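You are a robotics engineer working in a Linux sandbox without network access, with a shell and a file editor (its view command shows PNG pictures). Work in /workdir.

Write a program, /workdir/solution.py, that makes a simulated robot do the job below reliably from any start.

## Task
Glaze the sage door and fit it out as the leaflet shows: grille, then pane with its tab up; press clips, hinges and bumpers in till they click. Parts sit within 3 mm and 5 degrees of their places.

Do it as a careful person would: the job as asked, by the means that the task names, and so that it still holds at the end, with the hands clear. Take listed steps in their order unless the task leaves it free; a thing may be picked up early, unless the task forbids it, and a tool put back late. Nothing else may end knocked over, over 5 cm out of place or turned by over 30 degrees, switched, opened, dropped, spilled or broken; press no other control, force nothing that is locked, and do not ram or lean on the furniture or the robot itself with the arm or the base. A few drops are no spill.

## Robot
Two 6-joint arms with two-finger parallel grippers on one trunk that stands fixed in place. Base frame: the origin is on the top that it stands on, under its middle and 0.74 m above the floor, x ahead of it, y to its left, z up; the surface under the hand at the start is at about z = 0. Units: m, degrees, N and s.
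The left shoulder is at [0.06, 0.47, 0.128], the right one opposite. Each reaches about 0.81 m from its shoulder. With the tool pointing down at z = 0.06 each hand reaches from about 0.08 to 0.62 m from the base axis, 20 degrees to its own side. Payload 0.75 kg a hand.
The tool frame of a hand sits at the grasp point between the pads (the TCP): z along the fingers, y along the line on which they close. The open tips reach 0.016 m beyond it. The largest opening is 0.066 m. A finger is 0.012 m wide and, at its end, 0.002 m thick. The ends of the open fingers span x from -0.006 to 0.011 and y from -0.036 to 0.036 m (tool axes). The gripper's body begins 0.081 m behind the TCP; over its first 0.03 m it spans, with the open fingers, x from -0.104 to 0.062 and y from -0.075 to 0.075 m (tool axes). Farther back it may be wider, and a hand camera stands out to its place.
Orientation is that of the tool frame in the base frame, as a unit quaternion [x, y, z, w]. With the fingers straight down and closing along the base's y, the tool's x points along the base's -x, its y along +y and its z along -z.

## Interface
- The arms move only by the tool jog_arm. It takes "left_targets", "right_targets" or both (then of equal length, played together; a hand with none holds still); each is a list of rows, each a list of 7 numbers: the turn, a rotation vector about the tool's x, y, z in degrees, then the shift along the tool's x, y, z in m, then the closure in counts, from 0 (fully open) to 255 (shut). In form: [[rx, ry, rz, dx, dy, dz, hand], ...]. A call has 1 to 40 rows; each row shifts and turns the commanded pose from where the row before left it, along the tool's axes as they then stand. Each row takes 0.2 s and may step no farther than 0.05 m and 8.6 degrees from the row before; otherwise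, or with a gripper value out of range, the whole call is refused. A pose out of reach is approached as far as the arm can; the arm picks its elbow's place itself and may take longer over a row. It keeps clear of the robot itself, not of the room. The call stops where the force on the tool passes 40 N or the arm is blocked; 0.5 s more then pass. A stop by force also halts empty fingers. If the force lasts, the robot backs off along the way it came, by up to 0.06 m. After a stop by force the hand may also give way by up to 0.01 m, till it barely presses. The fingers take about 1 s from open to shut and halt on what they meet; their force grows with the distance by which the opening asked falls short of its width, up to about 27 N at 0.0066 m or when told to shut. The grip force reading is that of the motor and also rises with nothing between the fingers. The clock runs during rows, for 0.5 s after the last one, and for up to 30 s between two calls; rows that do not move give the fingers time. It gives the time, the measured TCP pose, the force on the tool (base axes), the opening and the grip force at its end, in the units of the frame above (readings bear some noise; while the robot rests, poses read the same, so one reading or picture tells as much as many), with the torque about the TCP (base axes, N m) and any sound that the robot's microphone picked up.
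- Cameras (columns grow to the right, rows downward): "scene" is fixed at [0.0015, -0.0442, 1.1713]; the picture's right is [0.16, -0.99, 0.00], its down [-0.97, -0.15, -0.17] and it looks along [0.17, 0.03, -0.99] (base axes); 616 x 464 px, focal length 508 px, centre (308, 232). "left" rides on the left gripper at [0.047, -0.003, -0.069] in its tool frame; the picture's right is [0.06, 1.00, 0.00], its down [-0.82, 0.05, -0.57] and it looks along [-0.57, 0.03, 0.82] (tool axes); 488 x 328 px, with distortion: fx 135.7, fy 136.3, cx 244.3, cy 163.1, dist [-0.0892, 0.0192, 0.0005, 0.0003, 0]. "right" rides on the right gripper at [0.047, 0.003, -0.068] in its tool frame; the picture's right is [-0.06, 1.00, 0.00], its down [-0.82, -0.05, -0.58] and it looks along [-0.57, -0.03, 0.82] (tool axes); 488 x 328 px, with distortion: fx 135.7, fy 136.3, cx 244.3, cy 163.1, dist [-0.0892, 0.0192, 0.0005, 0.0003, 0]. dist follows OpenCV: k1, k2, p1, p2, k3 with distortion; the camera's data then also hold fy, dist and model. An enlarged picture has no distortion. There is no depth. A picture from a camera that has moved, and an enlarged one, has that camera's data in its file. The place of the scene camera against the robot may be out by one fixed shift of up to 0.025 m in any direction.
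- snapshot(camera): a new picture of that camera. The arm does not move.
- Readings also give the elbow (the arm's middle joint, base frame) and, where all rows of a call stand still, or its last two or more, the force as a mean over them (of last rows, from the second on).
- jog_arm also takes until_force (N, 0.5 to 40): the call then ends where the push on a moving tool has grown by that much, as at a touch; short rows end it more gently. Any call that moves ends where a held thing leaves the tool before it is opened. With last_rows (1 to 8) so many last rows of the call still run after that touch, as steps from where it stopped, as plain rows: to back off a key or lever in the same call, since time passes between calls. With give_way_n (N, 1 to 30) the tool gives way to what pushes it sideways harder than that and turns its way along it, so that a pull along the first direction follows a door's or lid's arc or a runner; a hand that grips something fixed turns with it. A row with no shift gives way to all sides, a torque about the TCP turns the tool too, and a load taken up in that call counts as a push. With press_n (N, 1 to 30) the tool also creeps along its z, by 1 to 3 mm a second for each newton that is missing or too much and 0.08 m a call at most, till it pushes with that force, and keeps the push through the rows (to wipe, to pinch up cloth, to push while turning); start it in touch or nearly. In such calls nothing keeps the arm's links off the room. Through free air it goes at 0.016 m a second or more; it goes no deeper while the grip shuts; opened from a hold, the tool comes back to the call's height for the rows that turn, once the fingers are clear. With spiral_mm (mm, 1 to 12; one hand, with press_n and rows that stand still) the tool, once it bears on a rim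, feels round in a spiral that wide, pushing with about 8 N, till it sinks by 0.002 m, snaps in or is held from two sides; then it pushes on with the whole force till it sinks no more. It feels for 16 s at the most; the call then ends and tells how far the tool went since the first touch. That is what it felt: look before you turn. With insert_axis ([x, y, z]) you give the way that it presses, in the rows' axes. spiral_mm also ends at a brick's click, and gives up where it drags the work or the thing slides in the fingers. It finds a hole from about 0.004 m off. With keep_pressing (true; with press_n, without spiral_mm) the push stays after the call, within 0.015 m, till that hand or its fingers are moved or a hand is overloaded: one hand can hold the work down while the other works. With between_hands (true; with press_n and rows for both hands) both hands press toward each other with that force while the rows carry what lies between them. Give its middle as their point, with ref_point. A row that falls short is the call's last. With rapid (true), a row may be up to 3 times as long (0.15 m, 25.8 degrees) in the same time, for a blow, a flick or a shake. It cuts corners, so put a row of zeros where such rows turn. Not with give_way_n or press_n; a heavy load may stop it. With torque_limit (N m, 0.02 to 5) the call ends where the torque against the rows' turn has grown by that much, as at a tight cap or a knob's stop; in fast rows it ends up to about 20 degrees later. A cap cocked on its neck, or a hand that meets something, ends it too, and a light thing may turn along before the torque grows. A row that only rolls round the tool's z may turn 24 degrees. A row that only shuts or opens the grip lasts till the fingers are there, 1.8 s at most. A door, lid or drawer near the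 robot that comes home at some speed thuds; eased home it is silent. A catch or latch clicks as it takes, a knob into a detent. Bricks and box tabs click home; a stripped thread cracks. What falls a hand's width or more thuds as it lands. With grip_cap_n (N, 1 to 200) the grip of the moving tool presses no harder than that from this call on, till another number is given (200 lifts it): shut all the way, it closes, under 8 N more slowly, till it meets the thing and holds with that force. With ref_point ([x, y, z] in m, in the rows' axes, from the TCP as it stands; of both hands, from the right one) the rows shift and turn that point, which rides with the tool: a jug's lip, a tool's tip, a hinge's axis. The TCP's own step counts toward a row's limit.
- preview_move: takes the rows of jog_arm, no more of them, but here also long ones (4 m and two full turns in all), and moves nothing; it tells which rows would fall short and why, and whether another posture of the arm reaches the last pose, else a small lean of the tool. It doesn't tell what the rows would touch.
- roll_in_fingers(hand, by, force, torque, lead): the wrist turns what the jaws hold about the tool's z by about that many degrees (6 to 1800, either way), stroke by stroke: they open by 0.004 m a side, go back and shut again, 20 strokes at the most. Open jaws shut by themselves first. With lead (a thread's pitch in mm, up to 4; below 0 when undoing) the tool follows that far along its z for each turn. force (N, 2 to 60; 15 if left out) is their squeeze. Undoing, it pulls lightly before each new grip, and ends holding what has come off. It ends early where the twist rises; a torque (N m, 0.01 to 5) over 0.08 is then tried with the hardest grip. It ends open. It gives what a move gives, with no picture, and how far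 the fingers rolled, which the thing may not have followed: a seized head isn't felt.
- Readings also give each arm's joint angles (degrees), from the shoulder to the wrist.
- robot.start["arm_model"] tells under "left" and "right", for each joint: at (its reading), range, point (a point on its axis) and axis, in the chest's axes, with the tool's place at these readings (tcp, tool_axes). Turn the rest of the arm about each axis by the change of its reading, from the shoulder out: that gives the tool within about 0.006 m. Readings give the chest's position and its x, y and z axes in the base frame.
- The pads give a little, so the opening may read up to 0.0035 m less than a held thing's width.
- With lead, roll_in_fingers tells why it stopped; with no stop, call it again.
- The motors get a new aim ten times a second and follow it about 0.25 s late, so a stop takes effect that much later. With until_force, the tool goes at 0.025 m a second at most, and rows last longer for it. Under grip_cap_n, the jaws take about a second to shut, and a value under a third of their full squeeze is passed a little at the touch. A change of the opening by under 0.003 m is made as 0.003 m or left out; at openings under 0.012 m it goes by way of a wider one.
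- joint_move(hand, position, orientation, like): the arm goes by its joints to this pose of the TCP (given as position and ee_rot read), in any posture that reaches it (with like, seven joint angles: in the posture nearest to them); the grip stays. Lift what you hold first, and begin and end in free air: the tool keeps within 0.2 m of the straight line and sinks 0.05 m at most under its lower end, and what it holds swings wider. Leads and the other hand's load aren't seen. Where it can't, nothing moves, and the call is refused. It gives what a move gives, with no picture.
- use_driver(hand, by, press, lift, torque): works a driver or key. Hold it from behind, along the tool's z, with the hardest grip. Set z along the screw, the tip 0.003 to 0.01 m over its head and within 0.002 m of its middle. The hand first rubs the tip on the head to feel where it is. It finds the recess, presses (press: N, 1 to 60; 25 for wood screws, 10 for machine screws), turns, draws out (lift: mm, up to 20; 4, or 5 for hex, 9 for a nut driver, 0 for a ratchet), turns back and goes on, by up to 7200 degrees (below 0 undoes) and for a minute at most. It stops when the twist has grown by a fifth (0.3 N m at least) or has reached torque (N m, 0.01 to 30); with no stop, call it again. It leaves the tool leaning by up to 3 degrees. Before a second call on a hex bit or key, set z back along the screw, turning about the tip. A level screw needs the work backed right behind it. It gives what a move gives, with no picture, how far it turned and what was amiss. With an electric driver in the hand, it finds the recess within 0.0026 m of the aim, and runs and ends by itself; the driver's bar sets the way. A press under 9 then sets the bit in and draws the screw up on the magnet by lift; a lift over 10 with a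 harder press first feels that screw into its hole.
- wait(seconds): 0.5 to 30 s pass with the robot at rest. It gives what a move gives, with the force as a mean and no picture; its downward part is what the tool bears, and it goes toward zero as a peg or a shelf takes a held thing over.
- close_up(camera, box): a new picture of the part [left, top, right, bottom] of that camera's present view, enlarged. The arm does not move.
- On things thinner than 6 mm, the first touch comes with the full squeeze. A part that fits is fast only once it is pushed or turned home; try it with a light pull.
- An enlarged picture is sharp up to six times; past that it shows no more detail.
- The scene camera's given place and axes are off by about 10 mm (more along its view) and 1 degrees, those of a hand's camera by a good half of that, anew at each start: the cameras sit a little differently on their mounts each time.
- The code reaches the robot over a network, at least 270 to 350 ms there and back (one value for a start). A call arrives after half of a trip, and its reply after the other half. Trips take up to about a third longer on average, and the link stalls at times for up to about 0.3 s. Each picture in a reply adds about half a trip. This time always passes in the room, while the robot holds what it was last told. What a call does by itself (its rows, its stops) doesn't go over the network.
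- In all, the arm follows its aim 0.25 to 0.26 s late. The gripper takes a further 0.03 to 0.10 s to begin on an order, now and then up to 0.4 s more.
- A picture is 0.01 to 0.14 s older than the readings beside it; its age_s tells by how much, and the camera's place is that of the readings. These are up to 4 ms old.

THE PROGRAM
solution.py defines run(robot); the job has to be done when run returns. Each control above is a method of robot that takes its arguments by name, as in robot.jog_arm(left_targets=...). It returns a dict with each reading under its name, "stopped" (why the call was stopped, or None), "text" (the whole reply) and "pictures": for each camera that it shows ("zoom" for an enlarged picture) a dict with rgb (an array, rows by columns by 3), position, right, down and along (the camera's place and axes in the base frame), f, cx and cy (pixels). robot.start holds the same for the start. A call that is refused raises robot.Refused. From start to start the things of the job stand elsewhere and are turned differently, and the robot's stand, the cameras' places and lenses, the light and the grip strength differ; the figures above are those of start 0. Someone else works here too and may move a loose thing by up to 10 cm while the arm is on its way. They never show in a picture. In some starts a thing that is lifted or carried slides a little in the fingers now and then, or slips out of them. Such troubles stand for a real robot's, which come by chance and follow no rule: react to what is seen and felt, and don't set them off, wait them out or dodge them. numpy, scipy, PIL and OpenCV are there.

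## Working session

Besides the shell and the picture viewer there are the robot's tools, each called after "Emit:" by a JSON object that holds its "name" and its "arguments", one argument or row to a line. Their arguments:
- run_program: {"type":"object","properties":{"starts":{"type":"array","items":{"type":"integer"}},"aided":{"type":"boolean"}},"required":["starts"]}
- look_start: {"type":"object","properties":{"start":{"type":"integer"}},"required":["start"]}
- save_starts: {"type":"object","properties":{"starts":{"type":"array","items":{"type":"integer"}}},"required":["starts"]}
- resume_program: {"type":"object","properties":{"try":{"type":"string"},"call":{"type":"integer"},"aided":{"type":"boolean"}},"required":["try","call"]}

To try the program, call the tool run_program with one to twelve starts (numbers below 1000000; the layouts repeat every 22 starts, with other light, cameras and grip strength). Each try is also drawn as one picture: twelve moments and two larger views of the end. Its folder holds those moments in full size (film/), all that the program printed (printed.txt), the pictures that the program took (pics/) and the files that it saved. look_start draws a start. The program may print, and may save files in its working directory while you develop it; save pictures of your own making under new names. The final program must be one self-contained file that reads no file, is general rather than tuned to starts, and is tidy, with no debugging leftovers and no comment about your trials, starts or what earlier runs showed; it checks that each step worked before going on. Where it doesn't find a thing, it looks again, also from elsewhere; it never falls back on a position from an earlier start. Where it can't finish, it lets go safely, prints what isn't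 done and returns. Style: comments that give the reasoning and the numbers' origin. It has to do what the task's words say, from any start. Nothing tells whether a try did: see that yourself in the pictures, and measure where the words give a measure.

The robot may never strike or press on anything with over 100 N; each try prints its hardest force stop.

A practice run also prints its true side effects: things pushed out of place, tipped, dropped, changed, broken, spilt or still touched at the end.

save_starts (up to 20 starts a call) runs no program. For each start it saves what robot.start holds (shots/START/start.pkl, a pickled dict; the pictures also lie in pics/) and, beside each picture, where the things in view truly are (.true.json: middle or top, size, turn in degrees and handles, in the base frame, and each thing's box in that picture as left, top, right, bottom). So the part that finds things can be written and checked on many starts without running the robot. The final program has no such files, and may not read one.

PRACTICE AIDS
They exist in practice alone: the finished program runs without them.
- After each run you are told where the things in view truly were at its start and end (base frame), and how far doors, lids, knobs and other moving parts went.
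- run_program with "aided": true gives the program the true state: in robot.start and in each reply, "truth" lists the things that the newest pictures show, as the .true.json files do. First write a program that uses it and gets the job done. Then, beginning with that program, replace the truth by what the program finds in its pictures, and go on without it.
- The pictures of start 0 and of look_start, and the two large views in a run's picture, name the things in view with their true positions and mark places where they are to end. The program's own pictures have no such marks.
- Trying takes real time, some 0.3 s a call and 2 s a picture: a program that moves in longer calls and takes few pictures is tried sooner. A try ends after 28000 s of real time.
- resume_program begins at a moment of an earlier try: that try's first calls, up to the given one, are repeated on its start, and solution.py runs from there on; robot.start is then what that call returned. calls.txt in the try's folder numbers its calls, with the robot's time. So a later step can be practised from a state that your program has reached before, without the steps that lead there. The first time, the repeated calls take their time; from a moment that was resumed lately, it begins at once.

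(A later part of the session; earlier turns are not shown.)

```bash
cd /workdir && cat src/ca_shapes.py src/cb_find.py src/d_room.py
```

```text
# ---------------------------------------------------------------- the parts' shapes

def box(x, y, z, rounding=0.0):
    """A box from its ranges in mm: centre, half sizes, False, and its edges.

    An edge point has 10 numbers: its place on the core inside the rounding, its direction,
    the way out of the solid, and the rounding."""
    ranges = np.array([x, y, z]) / 1000
    centre, half, r = ranges.mean(1), np.ptp(ranges, axis=1) / 2, rounding / 1000
    edges = []
    for along, a, b in ((X, Y, Z), (Y, Z, X), (Z, X, Y)):
        for out in (a + b, a - b, b - a, -a - b):
            ends = [centre + (out + way * along) * (half - r) for way in (-1, 1)]
            if norm(ends[0] - ends[1]) > 0.003:
                points = line(*ends, max(0.002, half.max() / 30))
                edges.append(np.c_[points, np.tile([*unit(out), r], (len(points), 1))])
    return centre, half, False, np.vstack(edges)


def rod(radius, z, rounding=(0.0, 0.0), at=(0, 0)):
    """An upright cylinder, likewise, with the rounding of its lower and upper rim."""
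    centre, half = np.r_[at, np.mean(z)] / 1000, np.array([radius, radius, np.ptp(z) / 2]) / 1000
    edges = []
    for way, r in zip((-1, 1), np.array(rounding) / 1000):
        points = ring(centre + way * (half[2] - r) * Z, half[0] - r, int(12 + 2.5 * radius))
        edges.append(np.c_[points, (np.cross(points[:, 3:], Z) + way * Z) / np.sqrt(2), np.full(len(points), r)])
    return centre, half, True, np.vstack(edges)


class Shape:
    """A part made of boxes and rods, with marks (edge points) on its faces."""

    def __init__(self, *solids, marks=np.zeros((0, 6))):
        self.solids, self.marks = solids, marks
        self.corners = [e[:, :3] + e[:, 6:9] * e[:, 9:] for *_, e in solids]
        self.points = np.vstack(self.corners)

    def edges(self, eye):
        """The edges and outlines that show from eye, a point in the part's frame."""
        found, owners = [self.marks], [np.full(len(self.marks), -1)]
        for k, (centre, half, is_rod, e) in enumerate(self.solids):
            # A rounded edge shows where the line of sight grazes it.
            graze = np.cross(e[:, 3:6], eye - e[:, :3])
            graze /= np.linalg.norm(graze, axis=1, keepdims=True) + 1e-12
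            lean = (graze * e[:, 6:9]).sum(1, keepdims=True)
            own = [np.c_[e[:, :3] + e[:, 9:] * np.where(abs(lean) > 0.707, graze * np.sign(lean), e[:, 6:9]), e[:, 3:6]]]
            if is_rod and half[2] > 0.002 and degrees_between(eye - centre, Z) % 170 > 12:
                across = unit(cross(Z, eye - centre)) * half[0]
                own += [line(p - 0.8 * half[2] * Z, p + 0.8 * half[2] * Z, 0.001) for p in (centre - across, centre + across)]
            found.append(np.vstack(own))
            owners.append(np.full(len(found[-1]), k))
        found, owners = np.vstack(found), np.concatenate(owners)
        ray = eye - found[:, :3] + 1e-9
        hidden = np.zeros(len(found), bool)
        for k, (centre, half, is_rod, e) in enumerate(self.solids):
            own = ((owners == k) | (owners < 0))[:, None]
            p, h = found[:, :3] - centre, np.maximum(half + np.where(own, -0.45 * e[:, 9].max() - 5e-5, 5e-5), 0)
            ends = np.array([-h - p, h - p]) / ray
            near, far = ends.min(0).max(1), ends.max(0).min(1)
            if is_rod:
                a, b = (ray[:, :2] ** 2).sum(1), (p[:, :2] * ray[:, :2]).sum(1)
                root = np.sqrt(np.maximum(b * b - a * ((p[:, :2] ** 2).sum(1) - h[:, 0] ** 2), 0))
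                near, far = np.maximum(near, (-b - root) / a), np.minimum(far, (root - b) / a)
            hidden |= far > np.maximum(near, 0)
        return found[~hidden]

    def mask(self, view, T, grow=0):
        return np.max([view.outline(corners, T, grow) for corners in self.corners], axis=0)


# All measured in close-ups from several sides, in mm. The origin of a fitting lies in the face
# that meets the door, with its stem or cup along -z; that of grille and pane in their upper face.
GRILLE = Shape(*[box((-117, 117), (y - w, y + w), (-8, 0)) for y, w in ((-67.5, 4.5), (0, 7), (67.5, 4.5))],
               *[box((x - w, x + w), (-72, 72), (-8, 0)) for x, w in ((-112.5, 4.5), (-37.7, 7), (37.7, 7), (112.5, 4.5))])
TAB = Shape(box((-18, 18), (-24, 24), (0, 0.2)), box((-18, 18), (-0.8, 0.8), (0, 26)))
PANE = Shape(box((-117, 117), (-72, 72), (-4, 0)), *TAB.solids)
CLIP = Shape(rod(12, (0, 9), (0, 1.1)), rod(2.6, (-8.5, 0), (0.5, 0)))
BUMPER = Shape(rod(6.5, (0, 8.9), (0, 1.5)), rod(2.2, (-7, 0), (0.8, 0)))
HINGE = Shape(box((-4.5, 64.5), (-8.1, 8.1), (8, 23.6), 1.3), rod(17.5, (-10.7, 0.5)),
              box((-6.5, 6), (-6, 6), (-5, 12.8), 1.2),
              *[box((-18.5, -0.5), (y - 9, y + 9), (0, 1.2), 0.3) for y in (-24, 24)],
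              *[rod(3.9, (-10, 0), (1, 0), (-9.5, y)) for y in (-24, 24)],
              marks=np.vstack([ring((x, 0, 0.0241), 0.0039, 14) for x in (0.024, 0.050)]
                              + [ring((-0.0095, y, 0.0018), 0.0036, 12) for y in (-0.024, 0.024)]
                              + [ring((0, 0, 0.0005), 0.0157, 40)]))
# The door's frame as four bars, each with a lip under the rebate: ranges of x, y and z.
FRAME = [(x, y, z) for (a, b), z in ((REBATE_HALF, (-REBATE_DEEP, 0)), (WINDOW_HALF, (-DOOR_THICK, -REBATE_DEEP)))
         for c, d in [DOOR_HALF]
         for x, y in (((a, c), (-d, d)), ((-c, -a), (-d, d)), ((-c, c), (b, d)), ((-c, c), (-d, -b)))]
SLAB = (np.multiply(DOOR_HALF[0], (-1, 1)), np.multiply(DOOR_HALF[1], (-1, 1)), (-DOOR_THICK, 0))


def hide_door(view, door, boxes=FRAME):
    """Masks the door, which may hide what lies lower."""
    for x, y, z in boxes:
        view.hidden |= view.outline(np.stack(np.meshgrid(np.linspace(*x, 12), np.linspace(*y, 12), z), -1).reshape(-1, 3), door, 2)


# ---------------------------------------------------------------- finding parts
# Colour tests run from 0 to 100. They go by ratios, as the light varies.

def greyness(view):
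    """0 to 1: neither as warm as wood, as cold as the table nor as green as the door."""
    r, g, b = cv2.split(np.log(cv2.GaussianBlur(view.rgb, (0, 0), 0.8) + 10))
    return ramp(abs(r - b - 0.1), 0.33, 0.18) * ramp(g - r, 0.04, 0.005)


def lightness(view):
    light = view.rgb.max(2)
    return light / np.median(light[view.hidden == 0])


def whiteness(view):
    """The glass looks grey too, but a clip is half as light again."""
    light = lightness(view)
    glass = np.median(light[view.glass]) if view.glass.mean() > 0.02 else 0
    return 100 * greyness(view) * ramp(light / max(1, 1.35 * glass), 0.7, 1.05)


def blackness(view):
    return 100 * np.maximum(greyness(view) * ramp(lightness(view), 0.75, 0.55), ramp(lightness(view), 0.3, 0.2))


def blueness(view):
    """The pane's tab is a far deeper blue than the table."""
    r, g, b = cv2.split(np.log(view.rgb + 10))
    return 100 * ramp(b - (r + g) / 2, 0.35, 0.6)


def edge_directions(image, blur):
    """Each pixel's edge direction as a vector of twice its angle; 1 long on a clear edge."""
    dx, dy = (cv2.Sobel(np.log(image + 20), cv2.CV_32F, *order) / 8 for order in ((0, 1), (1, 0)))
    doubled = np.dstack([(dx * dx - dy * dy).sum(2), 2 * (dx * dy).sum(2)])
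    return cv2.GaussianBlur(doubled / ((dx * dx + dy * dy).sum(2, keepdims=True) + 0.003), (0, 0), blur)


def search(view, kind, spot, reach, attitudes):
    """Slides the part's edges and colour, in each attitude, over the level of spot.
    Returns the best score and pose."""
    eye = view.camera[:3, 3]
    cell = max(kind.radius / (16 if kind.round else 24), 1.2 * norm(eye - spot) / view.f)
    size = int(1.3 * kind.radius / cell) + 2
    half = [round(reach / cell + size) * cell] * 2
    flat, seen, grid = view.top_view(view.rgb, spot, half, cell)
    tint = view.top_view(kind.tint(view), spot, half, cell)[0] / 100 - 0.5 if kind.round else 0 * seen
    image = (np.dstack([edge_directions(flat, 1.2), tint]) * seen[..., None]).astype(np.float32)

    def cells(points, T):
        rays = apply(T, points) - eye
        return (eye - spot + rays * (spot[2] - eye[2]) / rays[:, 2:])[:, :2] / cell + size
    found = []
    for attitude in attitudes:
        T = shift(spot) @ attitude @ shift(-kind.middle)
        edges = kind.shape.edges(apply(inv(T), eye))
        at = cells(edges[:, :3], T)
        angle = 2 * np.arctan2(*(cells(edges[:, :3] + 1e-4 * edges[:, 3:], T) - at).T[::-1])
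        pattern = np.zeros((2 * size + 1, 2 * size + 1, 3), np.float32)
        for corners in kind.shape.corners if kind.round else []:
            cv2.fillConvexPoly(pattern, cv2.convexHull(cells(corners, T)[:, ::-1].round().astype(np.int32)), (0, 0, 0.4))
        i, j = np.clip(at.round().astype(int), 0, 2 * size).T
        pattern[i, j, :2] = -np.c_[np.cos(angle), np.sin(angle)]
        score = cv2.matchTemplate(image, pattern, cv2.TM_CCORR) / norm(pattern)
        i, j = np.unravel_index(score.argmax(), score.shape)
        found.append((float(score[i, j]), shift(grid[i + size, j + size] - spot) @ T))
    return max(found, key=lambda item: item[0])


def peaks(score, grid, least, apart):
    """The places where a score is highest, best first."""
    found = []
    while score.max() > least:
        found.append(grid[np.unravel_index(score.argmax(), score.shape)])
        score = np.where(np.linalg.norm(grid - found[-1], axis=2) < apart, 0, score)
    return found


def patches(view, kind, centre, half, cell=0.0015):
    """The middles of the patches of this kind's colour and size, on the level of centre."""
    flat, seen, grid = view.top_view(np.dstack([kind.tint(view) / 100, view.bars]), centre, (half, half), cell)
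    tint, seen = flat[..., 0], seen * (flat[..., 1] == 0).astype(float)
    core = kind.core / cell
    x = np.arange(-int(3 * core), int(3 * core) + 1)
    far = np.hypot(*np.meshgrid(x, x)) / core
    inner, outer = (cv2.filter2D(tint * seen, -1, disc / disc.sum()) / np.maximum(cv2.filter2D(seen, -1, disc / disc.sum()), 0.5)
                    for disc in (far < 1, (far > 2.2) & (far < 3)))
    return peaks(inner - 1.5 * outer, grid, 0.4, 2.2 * kind.core)


def refine(views, kind, T, mm, degrees, expected=None):
    """Fits a part that is within about so many mm and degrees of pose T, and rates it in the last view."""
    view = views[-1]
    per_mm = view.f / norm(view.camera[:3, 3] - T[:3, 3]) / 1000
    first = np.clip(per_mm * np.max(mm), 3, 16)
    reaches = np.geomspace(first, 1.5, int(np.log(first / 1.5) / 0.35) + 2)
    fit = fit_edges(views, kind.shape.edges, T, spread(mm, degrees), reaches, expected=expected)
    fit.merit = fit.share
    if kind.round and fit.count:
        fit.merit = (fit.share + likeness(view, kind, fit.T, per_mm)) / 2
    return fit


def likeness(view, kind, T, per_mm):
    """Up to 1 if a plain part's outline holds all of its colour, and edges within it show where
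    it has them and nowhere else. That tells a clip that stands from one that is upside down."""
    def grown(mask, mm):
        return cv2.dilate(mask.astype(np.uint8), np.ones((2 * round(mm * per_mm) + 1,) * 2)) > 0
    inside, seen = kind.shape.mask(view, T) > 0, view.hidden == 0
    near = grown(inside, 3) & seen & (inside | ~view.bars)
    tint = kind.tint(view)[near] / 100
    filled = np.minimum(tint, inside[near]).sum() / (np.maximum(tint, inside[near]).sum() + 1)
    uv = view.pixels(kind.shape.edges(apply(inv(T), view.camera[:3, 3]))[:, :3], T)
    edges = np.zeros_like(inside)
    edges[tuple(uv[view.shows(uv)].round().astype(int).T[::-1])] = True
    busy = np.hypot(*np.gradient(cv2.GaussianBlur(view.rgb.mean(2), (0, 0), 1))) * per_mm > 8
    stray = (busy & seen & ~grown(edges | ~inside, 1.2)).sum() / ((inside & seen).sum() + 1)
    missing = (edges & ~grown(busy, 0.6)).sum() / (edges.sum() + 1)
    return filled - min(0.4, 6 * stray) - 0.7 * missing


def improve(views, kind, T, mm, degrees, tries=6):
    """Like refine, but starts afresh from a little aside while the fit is poor, as it may have
    settled on a neighbouring edge or a shadow."""
    best = refine(views, kind, T, mm, degrees)
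    for jitter in np.random.default_rng(0).normal(size=(tries, 6)):
        if best.merit > 0.7:
            break
        start = stepped(best.T, 0.6 * jitter * spread(mm, degrees))
        best = max(best, refine(views, kind, start, mm, degrees), key=lambda fit: fit.merit)
    return best


def identify(view, kind, spot, reach, tries=6):
    """The best fit of such a part, however it lies, within reach of spot."""
    def doubt(T):
        return (2 + 8 * norm(T[:2, 2]), 2, 9) if kind.round else kind.lean
    mm = max(4, 100 * kind.radius)
    best = None
    for rest in kind.rests:
        T = search(view, kind, spot, reach, kind.attitudes(*rest))[1]
        fit = refine([view], kind, T, mm, doubt(T))
        best = fit if best is None or fit.merit > best.merit else best
        if best.merit > 0.8:
            break
    return max(best, improve([view], kind, best.T, mm, doubt(best.T), tries), key=lambda fit: fit.merit)


def sightings(view, kind, centre, half, wanted):
    """Fits to whatever looks like this kind of part in a square, at the spots that are wanted."""
    if kind.core:
        spots = [spot for spot in patches(view, kind, centre, half) if wanted(spot)][:10]
    else:
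        # Too shiny or too thin for a patch. Each tile is searched as it looks from the camera.
        count = round(half / kind.radius)
        tiles = (np.mgrid[:count, :count, :1].reshape(3, -1).T * 2 + (1 - count, 1 - count, 0)) * half / count
        found = [search(view, kind, centre + tile, half / count, kind.attitudes(*kind.rests[0])) for tile in tiles]
        spots = [apply(T, kind.middle) for score, T in sorted(found, key=lambda item: -item[0]) if score > 2]
        spots = [spot for spot in spots if wanted(spot)][:2]
    fits = [identify(view, kind, spot, 0.3 * kind.radius, 0 if kind.round else 2) for spot in spots]
    for fit in fits:                    # a glimpse at the picture's edge proves less
        fit.merit *= 0.4 + 0.6 * view.shows(view.pixels(kind.shape.points, fit.T)).mean()
    return fits


# ---------------------------------------------------------------- keeping clear

TIP = np.array([0.0035, 0.0, 0.0158])   # the middle of the fingertips in the tool frame
# The hand's shape, measured in pictures of one hand by the other's camera.
# Cuts through a finger: z, then the range of x, then the range of y from the gripping face.
FINGER_CUTS = np.array([(0.0158, -0.0015, 0.0085, 0.0, 0.002), (-0.0242, -0.0156, 0.0163, 0.004, 0.020),
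                        (-0.0550, -0.0270, 0.0300, 0.006, 0.029), (-0.0810, -0.0200, 0.0220, 0.008, 0.030)])
# Lines across the body: x, z and half their length along y. Rail, camera, and the block opposite.
BODY = np.array([(x, y, z) for x, z, half in
                 ((-36, -81, 75), (30, -81, 75), (-36, -105, 75), (30, -105, 75), (54, -72, 8), (62, -86, 8),
                  (-60, -100, 23), (-90, -87, 23), (-103, -93, 23), (-111, -118, 23), (-72, -138, 23))
                 for y in np.linspace(-half, half, 2 + half // 12)]) / 1000


@functools.lru_cache
def finger_shape(width):
    """Points on the outside of both fingers, in the tool frame, closest together near the tips."""
    behind = TIP[2] - np.r_[0:30:2.5, 30:60:5, 60, 75, 90] / 1000
    cuts = np.array([np.interp(-behind, -FINGER_CUTS[:, 0], column) for column in FINGER_CUTS.T]).T
    return np.array([(x, side * (width / 2 + y), z) for z, x0, x1, *ys in cuts
                     for x in (x0, (x0 + x1) / 2, x1) for y in ys for side in (-1, 1)])


class Room:
    """What stands about, as boxes under names: a pose and three half sizes each."""

    def __init__(self):
        self.boxes = {}
        self.put("table", np.eye(4), [((-2, 2), (-2, 2), (-1, 0))])
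        self.put("pole", np.eye(4), [((-0.07, 0.03), (-0.035, 0.035), (0, 1)), ((-0.05, 0.05), (-0.05, 0.05), (0, 0.03))])
        # Each arm stands on a plate with cut corners and a narrower block: half sizes and heights.
        steps = [(0.104, 0.052, 0.025), (0.052, 0.104, 0.025), (0.08, 0.08, 0.025),
                 (0.085, 0.045, 0.09), (0.045, 0.085, 0.09), (0.066, 0.066, 0.09)]
        self.put("arms' feet", shift(0.06, 0, 0), [((-0.2, a), (y - b, y + b), (0, top))
                                                   for a, b, top in steps for y in (-0.47, 0.47)])

    def put(self, name, T, boxes):
        """Each box is three ranges along the axes of pose T."""
        self.boxes[name] = [(inv(T @ shift(np.mean(ranges, 1))), np.ptp(ranges, axis=1) / 2) for ranges in boxes]

    def gap(self, points, skip=(), only=None):
        """The least distance from the points to any box; below 0 inside one."""
        points = np.atleast_2d(points)
        middle = (points.min(0) + points.max(0)) / 2
        names = self.boxes if only is None else only
        boxes = [box for name in names if name not in skip for box in self.boxes.get(name, [])]
        if not boxes:
            return np.inf
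        into, half = (np.array(column) for column in zip(*boxes))
        near = np.linalg.norm(np.maximum(abs(into[:, :3, :3] @ middle + into[:, :3, 3]) - half, 0), axis=1)
        near = near < near.min() + norm(np.ptp(points, axis=0)) + 1e-6
        out = abs(points @ into[near, :3, :3].transpose(0, 2, 1) + into[near, None, :3, 3]) - half[near, None]
        return float((np.sqrt((np.maximum(out, 0) ** 2).sum(2)) + np.minimum(out.max(2), 0)).min())
```

```bash
cd /workdir && cat src/e_arm.py src/f_calibration.py
```

```text
# ---------------------------------------------------------------- the arms

JOINTS = [0, 1, 3, 4, 5, 6]             # the third of the seven reported joints is a dummy
FRICTION = np.radians([0.12, 0.54, 0.45, 0.17, 0.20, 0.17])     # how far each joint trails its command
STIFFNESS = np.array([50, 300, 260, 12, 42, 12])                 # N m a radian, from pushes on the door
# The robot keeps clear of its own body: preview_move refuses a waist outside these angles
# (above 0 is toward the other arm) and an elbow folded further than this.
WAIST, ELBOW = np.radians([-64, 76.5]), np.radians(149)
OPEN = 0.066
OVER_LOOSE = 0.06                       # nothing that lies about is higher than the pane's tab, 51 mm
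# The cameras' stated mounts, averaged over many pictures.
MOUNTS = {"left": pose(rot(np.radians([-28.10, -26.49, 83.61])), (0.04703, -0.00283, -0.06853)),
          "right": pose(rot(np.radians([-26.88, -28.57, 90.19])), (0.04703, 0.00283, -0.06853))}
# One finger's outline as its camera sees it, with y counted from the gripping face.
FINGER = np.array([(0.0163, 0.0197, -0.0242), (0.0085, 0.0015, 0.0158), (0.0085, 0, 0.0158),
                   (-0.0015, 0, 0.0158), (-0.0156, 0.0040, -0.0242)])
# What makes an arm's readings wrong, with standard deviations: six joint zeros, four joints'
# sag per N m, the shift and the lean of its foot, and the shift and the turn of its camera.
ERRORS = np.r_[np.radians([1, 1, 1, 2.5, 2.5, 2.5]), np.radians([0.1, 0.15, 0.4, 0.4]),
               0.006, 0.006, 0.002, np.radians([0.4, 0.4]), spread(7, 0.6)]


def hand_pose(tip, yaw, tilt=0.0):
    """The tool with its fingertips at tip. At yaw 0 the camera is on the robot's side of the
    fingers; a tilt above 0 lowers the camera and points the fingers away from it."""
    return shift(tip) @ turn(Z, yaw) @ pose(DOWN) @ turn(Y, -tilt) @ shift(-TIP)


def finger_outline(width, side):
    return (FINGER + [0, width / 2, 0]) * [1, side, 1]


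class Arm:
    """One arm: its kinematics, the model of its errors, its moves and its camera.

    "Read" poses are those that the robot reports and obeys; all others are true poses."""

    def __init__(self, robot, side, room):
        self.robot, self.side, self.room = robot, side, room
        model, chest = robot.start["arm_model"][side], np.array(robot.start["chest position"])
        self.zero = np.radians(model["at"])[JOINTS]
        self.limits = np.radians(model["range"])[JOINTS]
        self.limits[0], self.limits[2, 1] = WAIST, ELBOW
        self.axes = np.array([unit(model["axis"][k]) for k in JOINTS])
        self.points = np.array(model["point"])[JOINTS] + chest
        self.home = pose(rot(rotvec(np.array(model["tool_axes"]).T)), model["tcp"] + chest)
        self.shoulder = self.points[1]
        self.errors = np.zeros(len(ERRORS))
        self.pairs = []                 # the tool's pose as a picture implies it, with its place as read
        self.bias = np.zeros(6)         # by how much these differ, in base axes and in tool axes
        self.balances = [np.ones(3)]    # white balances found on the door
        self.closure = 0
        self.heard = ""
        self.load = np.zeros((0, 3))    # points on what the hand holds, in the tool frame
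        self.note(robot.start)
        self.command = self.read        # the pose that the motors have been told, as far as known
        self.doubt = 1.0                # its variance, as a share of one move's scatter

    # Kinematics.

    def chain(self, q):
        """The tool's pose, and each joint's axis and place, at joint angles q."""
        R, p, axes, points = np.eye(3), np.zeros(3), [], []
        for axis, point, angle in zip(self.axes, self.points, q - self.zero):
            axes.append(R @ axis)
            points.append(R @ point + p)
            R = R @ rot(axis * angle)
            p = points[-1] - R @ point
        return pose(R, p) @ self.home, np.array(axes), np.array(points)

    def joints_for(self, T):
        """Joint angles for a read pose, elbow up and wrist bent down; None if it is too far."""
        a, G = self.axes, T @ inv(self.home)
        upper, fore = self.points[2] - self.shoulder, self.points[4] - self.points[2]
        wrist = apply(G, self.points[4]) - self.shoulder
        cosine = (wrist @ wrist - upper @ upper - fore @ fore) / (2 * norm(upper) * norm(fore))
        if cosine > 0.999:
            return None
        waist = angle_about(a[0], upper + fore, wrist)
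        elbow = np.arccos(max(cosine, -1)) - angle_about(a[2], upper, fore)
        lift = angle_about(a[1], upper + rot(a[2] * elbow) @ fore, rot(-a[0] * waist) @ wrist)
        rest = (rot(a[0] * waist) @ rot(a[1] * lift) @ rot(a[2] * elbow)).T @ G[:3, :3]
        pitch = np.arccos(np.clip(a[3] @ rest @ a[5], -1, 1)) - angle_about(a[4], a[3], a[5])
        roll = angle_about(a[3], rot(a[4] * pitch) @ a[5], rest @ a[5])
        spin = angle_about(a[5], a[4], (rot(a[3] * roll) @ rot(a[4] * pitch)).T @ rest @ a[4])
        return wrapped(self.zero + [waist, lift, elbow, roll, pitch, spin])

    def margin(self, q):
        """Degrees left to the nearest joint limit, or to a nearly stretched elbow or straight wrist."""
        if q is None:
            return -99.0
        left = np.degrees(np.minimum(q - self.limits[:, 0], self.limits[:, 1] - q))
        return float(min(left.min(), np.degrees(q[2]) - 14, np.degrees(q[4]) - 12))

    # From readings to the truth and back.

    def deviation(self, q):
        """The motion from the read to the true tool at q, and what each error adds to it, as
        a shift of the origin and a turn."""
        tool, axes, points = self.chain(q)
        # Rough masses (kg) of upper arm, forearm and hand, for the torque that bends each joint.
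        loads = [(1, (points[1] + points[2]) / 2, 0.8), (3, (points[2] + points[4]) / 2, 0.75),
                 (4, (points[4] + tool[:3, 3]) / 2, 0.75)]
        torque = np.array([sum(-9.8 * mass * axes[k] @ cross(centre - points[k], Z)
                               for last, centre, mass in loads if last >= k) for k in range(1, 5)])
        e = self.errors
        foot = shift(self.shoulder + e[10:13]) @ pose(rot([e[13], e[14], 0])) @ shift(-self.shoulder)
        bent, axes, points = self.chain(q + e[:6] + np.r_[0, e[6:10] * torque, 0])
        joints = np.c_[np.cross(points, axes), axes].T
        leans = np.array([np.r_[cross(self.shoulder, axis), axis] for axis in (X, Y)]).T
        return foot @ bent @ inv(tool), np.c_[joints, joints[:, 1:5] * torque, np.eye(6)[:, :3], leans]

    def mount(self):
        stated = MOUNTS[self.side]
        return pose(rot(self.errors[18:]) @ stated[:3, :3], stated[:3, 3] + self.errors[15:18])

    @property
    def pose(self):
        return self.deviation(self.q)[0] @ self.read

    def aim(self, T):
        """The joint readings at which the tool is truly at T; None if it is too far."""
        q = self.joints_for(T)
        for _ in range(2):
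            if q is not None:
                q = self.joints_for(inv(self.deviation(q)[0]) @ T)
        return q

    # Moves.

    def note(self, reply):
        def reading(name):
            return np.array(reply[f"{self.side}_{name}"], float)
        self.read = pose(quaternion_matrix(reading("ee_rot")), reading("position"))
        self.q = np.radians(reading("joint angles"))[JOINTS]
        self.width, self.fresh = float(reading("width")), True
        self.force = reading("mean force" if f"{self.side}_mean force" in reply else "ft_force")

    def here(self):
        """The joint angles worked out from the read pose, which is finer than their own readings."""
        q = self.joints_for(self.read)
        return self.q if q is None or abs(q - self.q).max() > 0.05 else q

    def jog(self, poses, **options):
        """Commands these read poses, one a row as far as its limits allow. Returns why it stopped, or None."""
        way = [self.command]
        for T in poses:
            x = step_between(way[-1], T)
            count = int(max(norm(x[:3]) / 0.049, np.degrees(norm(x[3:])) / 8.5)) + 1
            way += [stepped(way[-1], x * (k + 1) / count) for k in range(count)]
        rows = [[*np.degrees(x[3:]).round(5).tolist(), *x[:3].round(7).tolist(), self.closure]
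                for x in map(step_between, way, way[1:])]
        for first in range(0, len(rows), 40):
            reply = self.robot.jog_arm(**{f"{self.side}_targets": rows[first:first + 40]}, **options)
            self.note(reply)
            self.heard += reply.get("heard", "")
            self.command, stopped = way[min(first + 40, len(rows))], reply["stopped"]
            if "out of reach" in reply["text"] and norm(self.command[:3, 3] - self.read[:3, 3]) > 0.015:
                stopped = "it fell short"
            if stopped:                 # a stop puts the command back on the tool
                self.command, self.doubt = self.read, 9.0
                if "left the tool" in stopped:
                    self.load = self.load[:0]
                return stopped.split(";")[0].split(": ")[-1]
        return None

    def bend_elbow(self):
        """Draws the hand in by the joints if the arm starts out nearly straight, as rows might
        then bend the elbow the wrong way."""
        if np.degrees(self.q[2]) < 25:
            T = shift(0.04 * unit((self.shoulder - self.read[:3, 3]) * [1, 1, 0])) @ self.read
            self.note(self.robot.joint_move(
                hand=self.side, position=T[:3, 3].tolist(), orientation=list(self.robot.start[f"{self.side}_ee_rot"]),
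                like=np.insert(np.degrees(self.joints_for(T)), 2, 0).tolist()))
            self.command, self.doubt = self.read, 9.0

    def follow(self, path, touching=False, **options):
        """Goes through the joint angles in path.

        Each joint is led by its friction while it moves, and then relaxed so that it doesn't
        creep on. Unless the tool may be touching something, what it misses by corrects the
        estimate of the command."""
        steps = np.diff([self.here()] + path, axis=0)
        led = [self.chain(q + FRICTION * np.clip(step / (0.1 * FRICTION), -1, 1))[0] for q, step in zip(path, steps)]
        goal = self.chain(path[-1])[0]
        stopped = self.jog(led + [led[-1], goal], **options)
        if not stopped and not touching:
            self.doubt += max(0, norm(step_between(goal, self.read) / spread(2.5, 1)) ** 2 - 4)
            gain = self.doubt / (self.doubt + 1)
            self.command, self.doubt = blend(goal, self.read, gain), gain + 0.08
        return stopped

    def line_to(self, T, step=0.02, degrees=5.0, start=None):
        """Joint angles along the straight way to T."""
        first, start = (self.here(), self.pose) if start is None else (self.aim(start), start)
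        x = step_between(start, T)
        count = int(max(norm(x[:3]) / step, np.degrees(norm(x[3:])) / degrees)) + 1
        path = [self.aim(blend(start, T, (k + 1) / count)) for k in range(count)]
        if min(map(self.margin, path)) < min(-2, max(-20, self.margin(first) - 1)) or abs(np.diff([first] + path, axis=0)).max() > 1:
            raise OutOfReach(f"the {self.side} arm can't reach along that line")
        return path

    def move(self, T, step=0.02, degrees=5.0, **options):
        return self.follow(self.line_to(T, step, degrees), **options)

    def swing_path(self, start, goal, step=0.03):
        """Joint angles along the straight way in joint space, starting and ending gently."""
        share = np.linspace(0, 1, 25)
        tools = [self.chain(start + (goal - start) * s)[0] for s in share]
        steps = [step_between(a, b) for a, b in zip(tools, tools[1:])]
        rows = np.r_[0, np.cumsum([max(norm(x[:3]) / step, np.degrees(norm(x[3:])) / 7) + 1e-6 for x in steps])]
        speeds = np.ones(int(rows[-1]) + 2)
        speeds[[0, -1]] = 0.5
        marks = np.cumsum(speeds) / speeds.sum() * rows[-1]
        return [start + (goal - start) * s for s in np.interp(marks, rows, share)]

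    def shape(self):
        return np.vstack([finger_shape(self.width)[::5], BODY, self.load])

    def clear_at(self, q):
        """Whether hand and load pass over everything loose, and with the forearm well by all else."""
        tool, _, points = self.chain(q)
        hand = apply(self.deviation(q)[0] @ tool, self.shape())
        forearm = np.vstack([np.linspace(points[2], points[4], 6), points[5]])
        return hand[:, 2].min() > OVER_LOOSE and self.room.gap(hand) > 0.015 and self.room.gap(forearm) > 0.045

    def raised(self, T, height):
        """T lifted till hand and load are this high, and drawn in where the arm is too short for that."""
        rise = height - apply(T, self.shape())[:, 2].min()
        if rise <= 0:
            return T
        inward = unit((self.shoulder - T[:3, 3]) * [1, 1, 0])
        for back in np.arange(0, 0.2, 0.01):
            above = shift(rise * Z + back * inward) @ T
            if self.margin(self.aim(above)) > -1:
                return above
        raise OutOfReach(f"the {self.side} arm can't rise there")

    def backed(self, T, distance):
        """T drawn back along the fingers, by less where the arm is too short or too folded for that."""
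        for share in (1, 0.8, 0.6, 0.4):
            back = T @ shift(0, 0, -distance * share)
            if self.margin(self.aim(back)) > 0:
                break
        return back

    def travel(self, T, step=0.03):
        """Goes to T through free air: up, round by the joints and down, no higher than need be."""
        start = self.pose
        hub = self.aim(hand_pose(self.shoulder * [1, 1, 0] + unit([1, -self.shoulder[1], 0]) * 0.3 + 0.2 * Z, 0))
        for height, via in ((0.075, []), (0.11, []), (0.15, []), (0.2, []), (0.15, [hub])):
            up, over = self.raised(start, height), self.raised(T, height)
            rise = [] if up is start else self.line_to(up, 0.02)
            corners = [rise[-1] if rise else self.here(), *via, self.aim(over)]
            swing = [q for a, b in zip(corners, corners[1:]) for q in self.swing_path(a, b, step)]
            if all(self.clear_at(q) for q in swing[:-1]):
                break
        else:
            raise OutOfReach(f"no free way for the {self.side} arm")
        self.doubt += 0.3               # how far the arm sags depends on its posture
        stopped = self.follow(rise + swing + ([] if over is T else self.line_to(T, 0.015, start=over)))
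        if stopped:
            raise Trouble(f"the {self.side} arm stopped on its way ({stopped})")

    def lower(self, T, step=0.002):
        """Goes down to T, where it may meet something; returns how far above T it ends.

        Friction can leave the tool some millimetres high, so the command goes on by up to 3 mm
        at a time, till the tool is there, no longer follows or bears on something. In free air
        the force reads up to 3.5 N."""
        more, last = 0.0, np.inf
        for _ in range(5):
            stopped = self.move(up(-more) @ T, step, touching=True)
            high = apply(self.pose, TIP)[2] - apply(T, TIP)[2]
            say('    lower', self.robot.n, more * 1e3, high * 1e3, self.force)   #dev
            if stopped or high < 0.001 or high > last - 0.0008 or self.force[2] > 4.5:
                break
            more, last = more + np.clip(high, 0.002, 0.003), high
        return high

    def grip(self, width, now=True, **options):
        """Sets the opening, at once or with the next move."""
        self.closure = int(np.clip(round(255 * (1 - width / OPEN)), 0, 255))
        if now:
            self.jog([self.command], **options)

    def push(self, forces, heard):
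        """Pushes straight down with the fingertips, with one force after another till this sound
        is heard, and lets off again.

        A command straight below the tips would push sideways too, as the arm is far softer that
        way. So each joint is wound up by just the torque that it has to give."""
        q = self.here()
        tool, axes, points = self.chain(q)
        per_newton = -np.cross(axes, apply(tool, TIP) - points)[:, 2] / STIFFNESS
        wound, short = 0.0, -4.0

        def wind(to):
            return [self.chain(q + newtons * per_newton)[0] for newtons in np.linspace(wound, to, 6)[1:]]
        for force in forces:
            ramp = wind(force + short)
            if self.jog(ramp + [ramp[-1]] * 3):
                return heard in self.heard
            wound = force + short
            short = float(np.clip(wound - self.force[2], -8, 6))
            say('  push', force, self.robot.n, self.force, apply(self.pose, TIP) * 1e3, self.heard)   #dev
            if heard in self.heard:
                break
        self.jog(wind(0))
        return heard in self.heard

    def feel_round(self):
        """Lets the robot feel for an opening in a spiral, and takes its push off afterwards: a
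        stop on force puts the command back on the tool."""
        self.jog([self.command] * 3, press_n=8, spiral_mm=4, insert_axis=(-self.pose[2, :3]).tolist())
        self.jog([up(-0.002 * k) @ self.command for k in (1, 2, 3, 4)], until_force=1.5)

    # The camera.

    def look(self, at=None, half=0.05, box=(94, 0, 394, 200)):
        """A picture that spans half to either side of the point at, or else this box of pixels."""
        if at is not None:
            q = apply(inv(self.pose @ self.mount()), at)
            flat = q[:2] / max(q[2], 0.01)
            r2 = min(flat @ flat, 3.0)
            # The lens as stated: 135.7 px, barrel distortion, 488 x 328 px; 6 times is the sharp limit.
            centre = flat * (1 - 0.0892 * r2 + 0.0192 * r2 * r2) * 135.7 + (244.3, 163.1)
            size = np.clip(135.7 * half / max(q[2], 0.01), 27.5, 150) * np.array([488 / 328, 1])
            centre = np.clip(centre, size, (488, 328) - size)
            box = [*(centre - size), *(centre + size)]
        picture = self.robot.close_up(camera=self.side, box=[round(b) for b in box])["pictures"]["zoom"]
        axes = np.array([picture["right"], picture["down"], picture["along"]]).T
        implied = pose(rot(rotvec(axes)), picture["position"]) @ inv(MOUNTS[self.side])
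        if self.fresh:
            self.learn_bias(implied)
        self.read, self.fresh = self.unbiased(implied), False     # the arm may have crept since its reading
        view = View(picture, self.pose @ self.mount(), np.median(self.balances, axis=0))
        view.arm, view.q, view.implied, view.width = self, self.q, implied, self.width
        self.hide_fingers(view)
        return view

    def learn_bias(self, implied):
        """Pictures and readings differ by a fixed 2 mm or so, and by 0.3 mm of creep."""
        self.pairs.append((implied, self.read[:3, 3]))
        effects = np.vstack([np.c_[np.eye(3), T[:3, :3]] for T, _ in self.pairs])
        gaps = np.concatenate([T[:3, 3] - place for T, place in self.pairs])
        weights = np.ones(len(gaps))
        for _ in range(3):
            self.bias = np.linalg.solve(effects.T * weights @ effects + 0.02 * np.eye(6), effects.T * weights @ gaps)
            weights = 1 / (1 + ((gaps - effects @ self.bias) / 0.0005) ** 2)

    def unbiased(self, implied):
        return shift(-self.bias[:3]) @ implied @ shift(-self.bias[3:])

    def hide_fingers(self, view):
        """Masks each finger from its tip to the picture's corner."""
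        view.hidden[:] = 0
        tool = view.camera @ inv(self.mount())
        for side in (-1, 1):
            uv = view.pixels(finger_outline(view.width, side), tool)
            ends = [uv[k] + 9 * (uv[k] - uv[near]) for k, near in ((4, 3), (0, 1))]
            corner = np.vstack([uv, ends[0], ends[0] + ends[1] - uv[2], ends[1]]).round().astype(np.int32)
            cv2.fillPoly(view.hidden, [corner], 1)
            cv2.polylines(view.hidden, [corner], True, 1, 7)


# ---------------------------------------------------------------- calibration

def darkness(view):
    return -60 * np.log(view.rgb.max(2) + 15)


def fit_fingers(view):
    """The tool's pose in a view, from the outline of the two black fingertips."""
    edges = []
    for side in (-1, 1):
        corners = finger_outline(view.width, side)[::side]
        edges += [line(a, b, 0.0008 if norm(a - b) < 0.02 else 0.002) for a, b in zip(corners, corners[1:])]
    edges = np.vstack(edges)
    edges = edges[edges[:, 2] > -0.004]
    tool = view.camera @ inv(view.arm.mount())
    view.hidden[:] = 0
    # The mount may be 15 mm off, so first try a grid of shifts for the best contrast across the outline.
    along = view.pixels(edges[:, :3] + 1e-4 * edges[:, 3:], tool) - view.pixels(edges[:, :3], tool)
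    inward = 7 * along[:, ::-1] * [1, -1] / np.linalg.norm(along, axis=1, keepdims=True)
    shifts = np.mgrid[-8:9, -8:9, -8:9].reshape(3, -1).T * 0.002
    uv = view.pixels(edges[:, :3] + shifts[:, None], tool)
    dark = darkness(view)
    contrast = np.clip(view.sample(dark, uv + inward) - view.sample(dark, uv - inward), -40, 40) * view.shows(uv)
    start = tool @ shift(shifts[contrast.sum(1).argmax()])
    return fit_edges([view], lambda eye: edges, start, spread(10, 1), (10, 6, 4, 2, 1.5), darkness, 3, tool)


class Calibration:
    """Finds both arms' errors and the door's place by least squares over all sightings of the
    door and of the fingers. Near the door that leaves about 0.3 mm and 0.1 degrees."""

    def __init__(self, arms, door):
        self.arms, self.door = arms, door
        self.sightings = []
        self.covariance = None

    def add(self, view, fit, fingers=False):
        # The model is not exact, which limits how much one sighting may count.
        floor = spread(0.05, 0.1) if fingers else spread(0.3, 0.08)
        covariance = np.linalg.inv(fit.information + np.diag(1 / spread(100, 30) ** 2)) * 4 + np.diag(floor ** 2)
        self.sightings.append((view.arm, view.q, view.implied, inv(view.camera) @ fit.T,
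                               np.linalg.inv(covariance), fingers))
        for _ in range(3):
            self.improve()

    def improve(self):
        size = len(ERRORS)
        errors = np.concatenate([arm.errors for arm in self.arms])
        information = np.diag(np.r_[np.tile(1 / ERRORS ** 2, 2), 1, 1, 1])
        pull = np.r_[-errors / np.tile(ERRORS, 2) ** 2, 0, 0, 0]
        for arm, q, implied, seen, weight, fingers in self.sightings:
            deviation, effects = arm.deviation(q)
            tool = deviation @ arm.unbiased(implied)
            camera = tool @ arm.mount()
            thing = camera @ seen
            mount = np.zeros((6, 6))
            mount[:3, :3] = mount[3:, 3:] = tool[:3, :3]
            mount[:3, 3:] = np.cross(camera[:3, 3], tool[:3, :3].T).T
            effects = np.c_[effects * (not fingers), mount]
            effects[:3] += np.cross(effects[3:].T, thing[:3, 3]).T
            J = np.zeros((6, 2 * size + 3))
            first = self.arms.index(arm) * size
            J[:, first:first + size] = effects
            if not fingers:
                J[:, -3:] = -np.eye(6)[:, [0, 1, 5]]
            J = np.kron(np.eye(2), thing[:3, :3].T) @ J
            miss = step_between(thing, tool if fingers else self.door)
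            weight = weight / (1 + miss @ weight @ miss / 25)       # a wrong sighting counts little
            information += J.T @ weight @ J
            pull += J.T @ weight @ miss
        change = np.linalg.solve(information, pull)
        for k, arm in enumerate(self.arms):
            arm.errors = arm.errors + change[k * size:(k + 1) * size]
        self.door = shift(change[-3], change[-2], 0) @ self.door @ pose(rot(Z * change[-1]))
```

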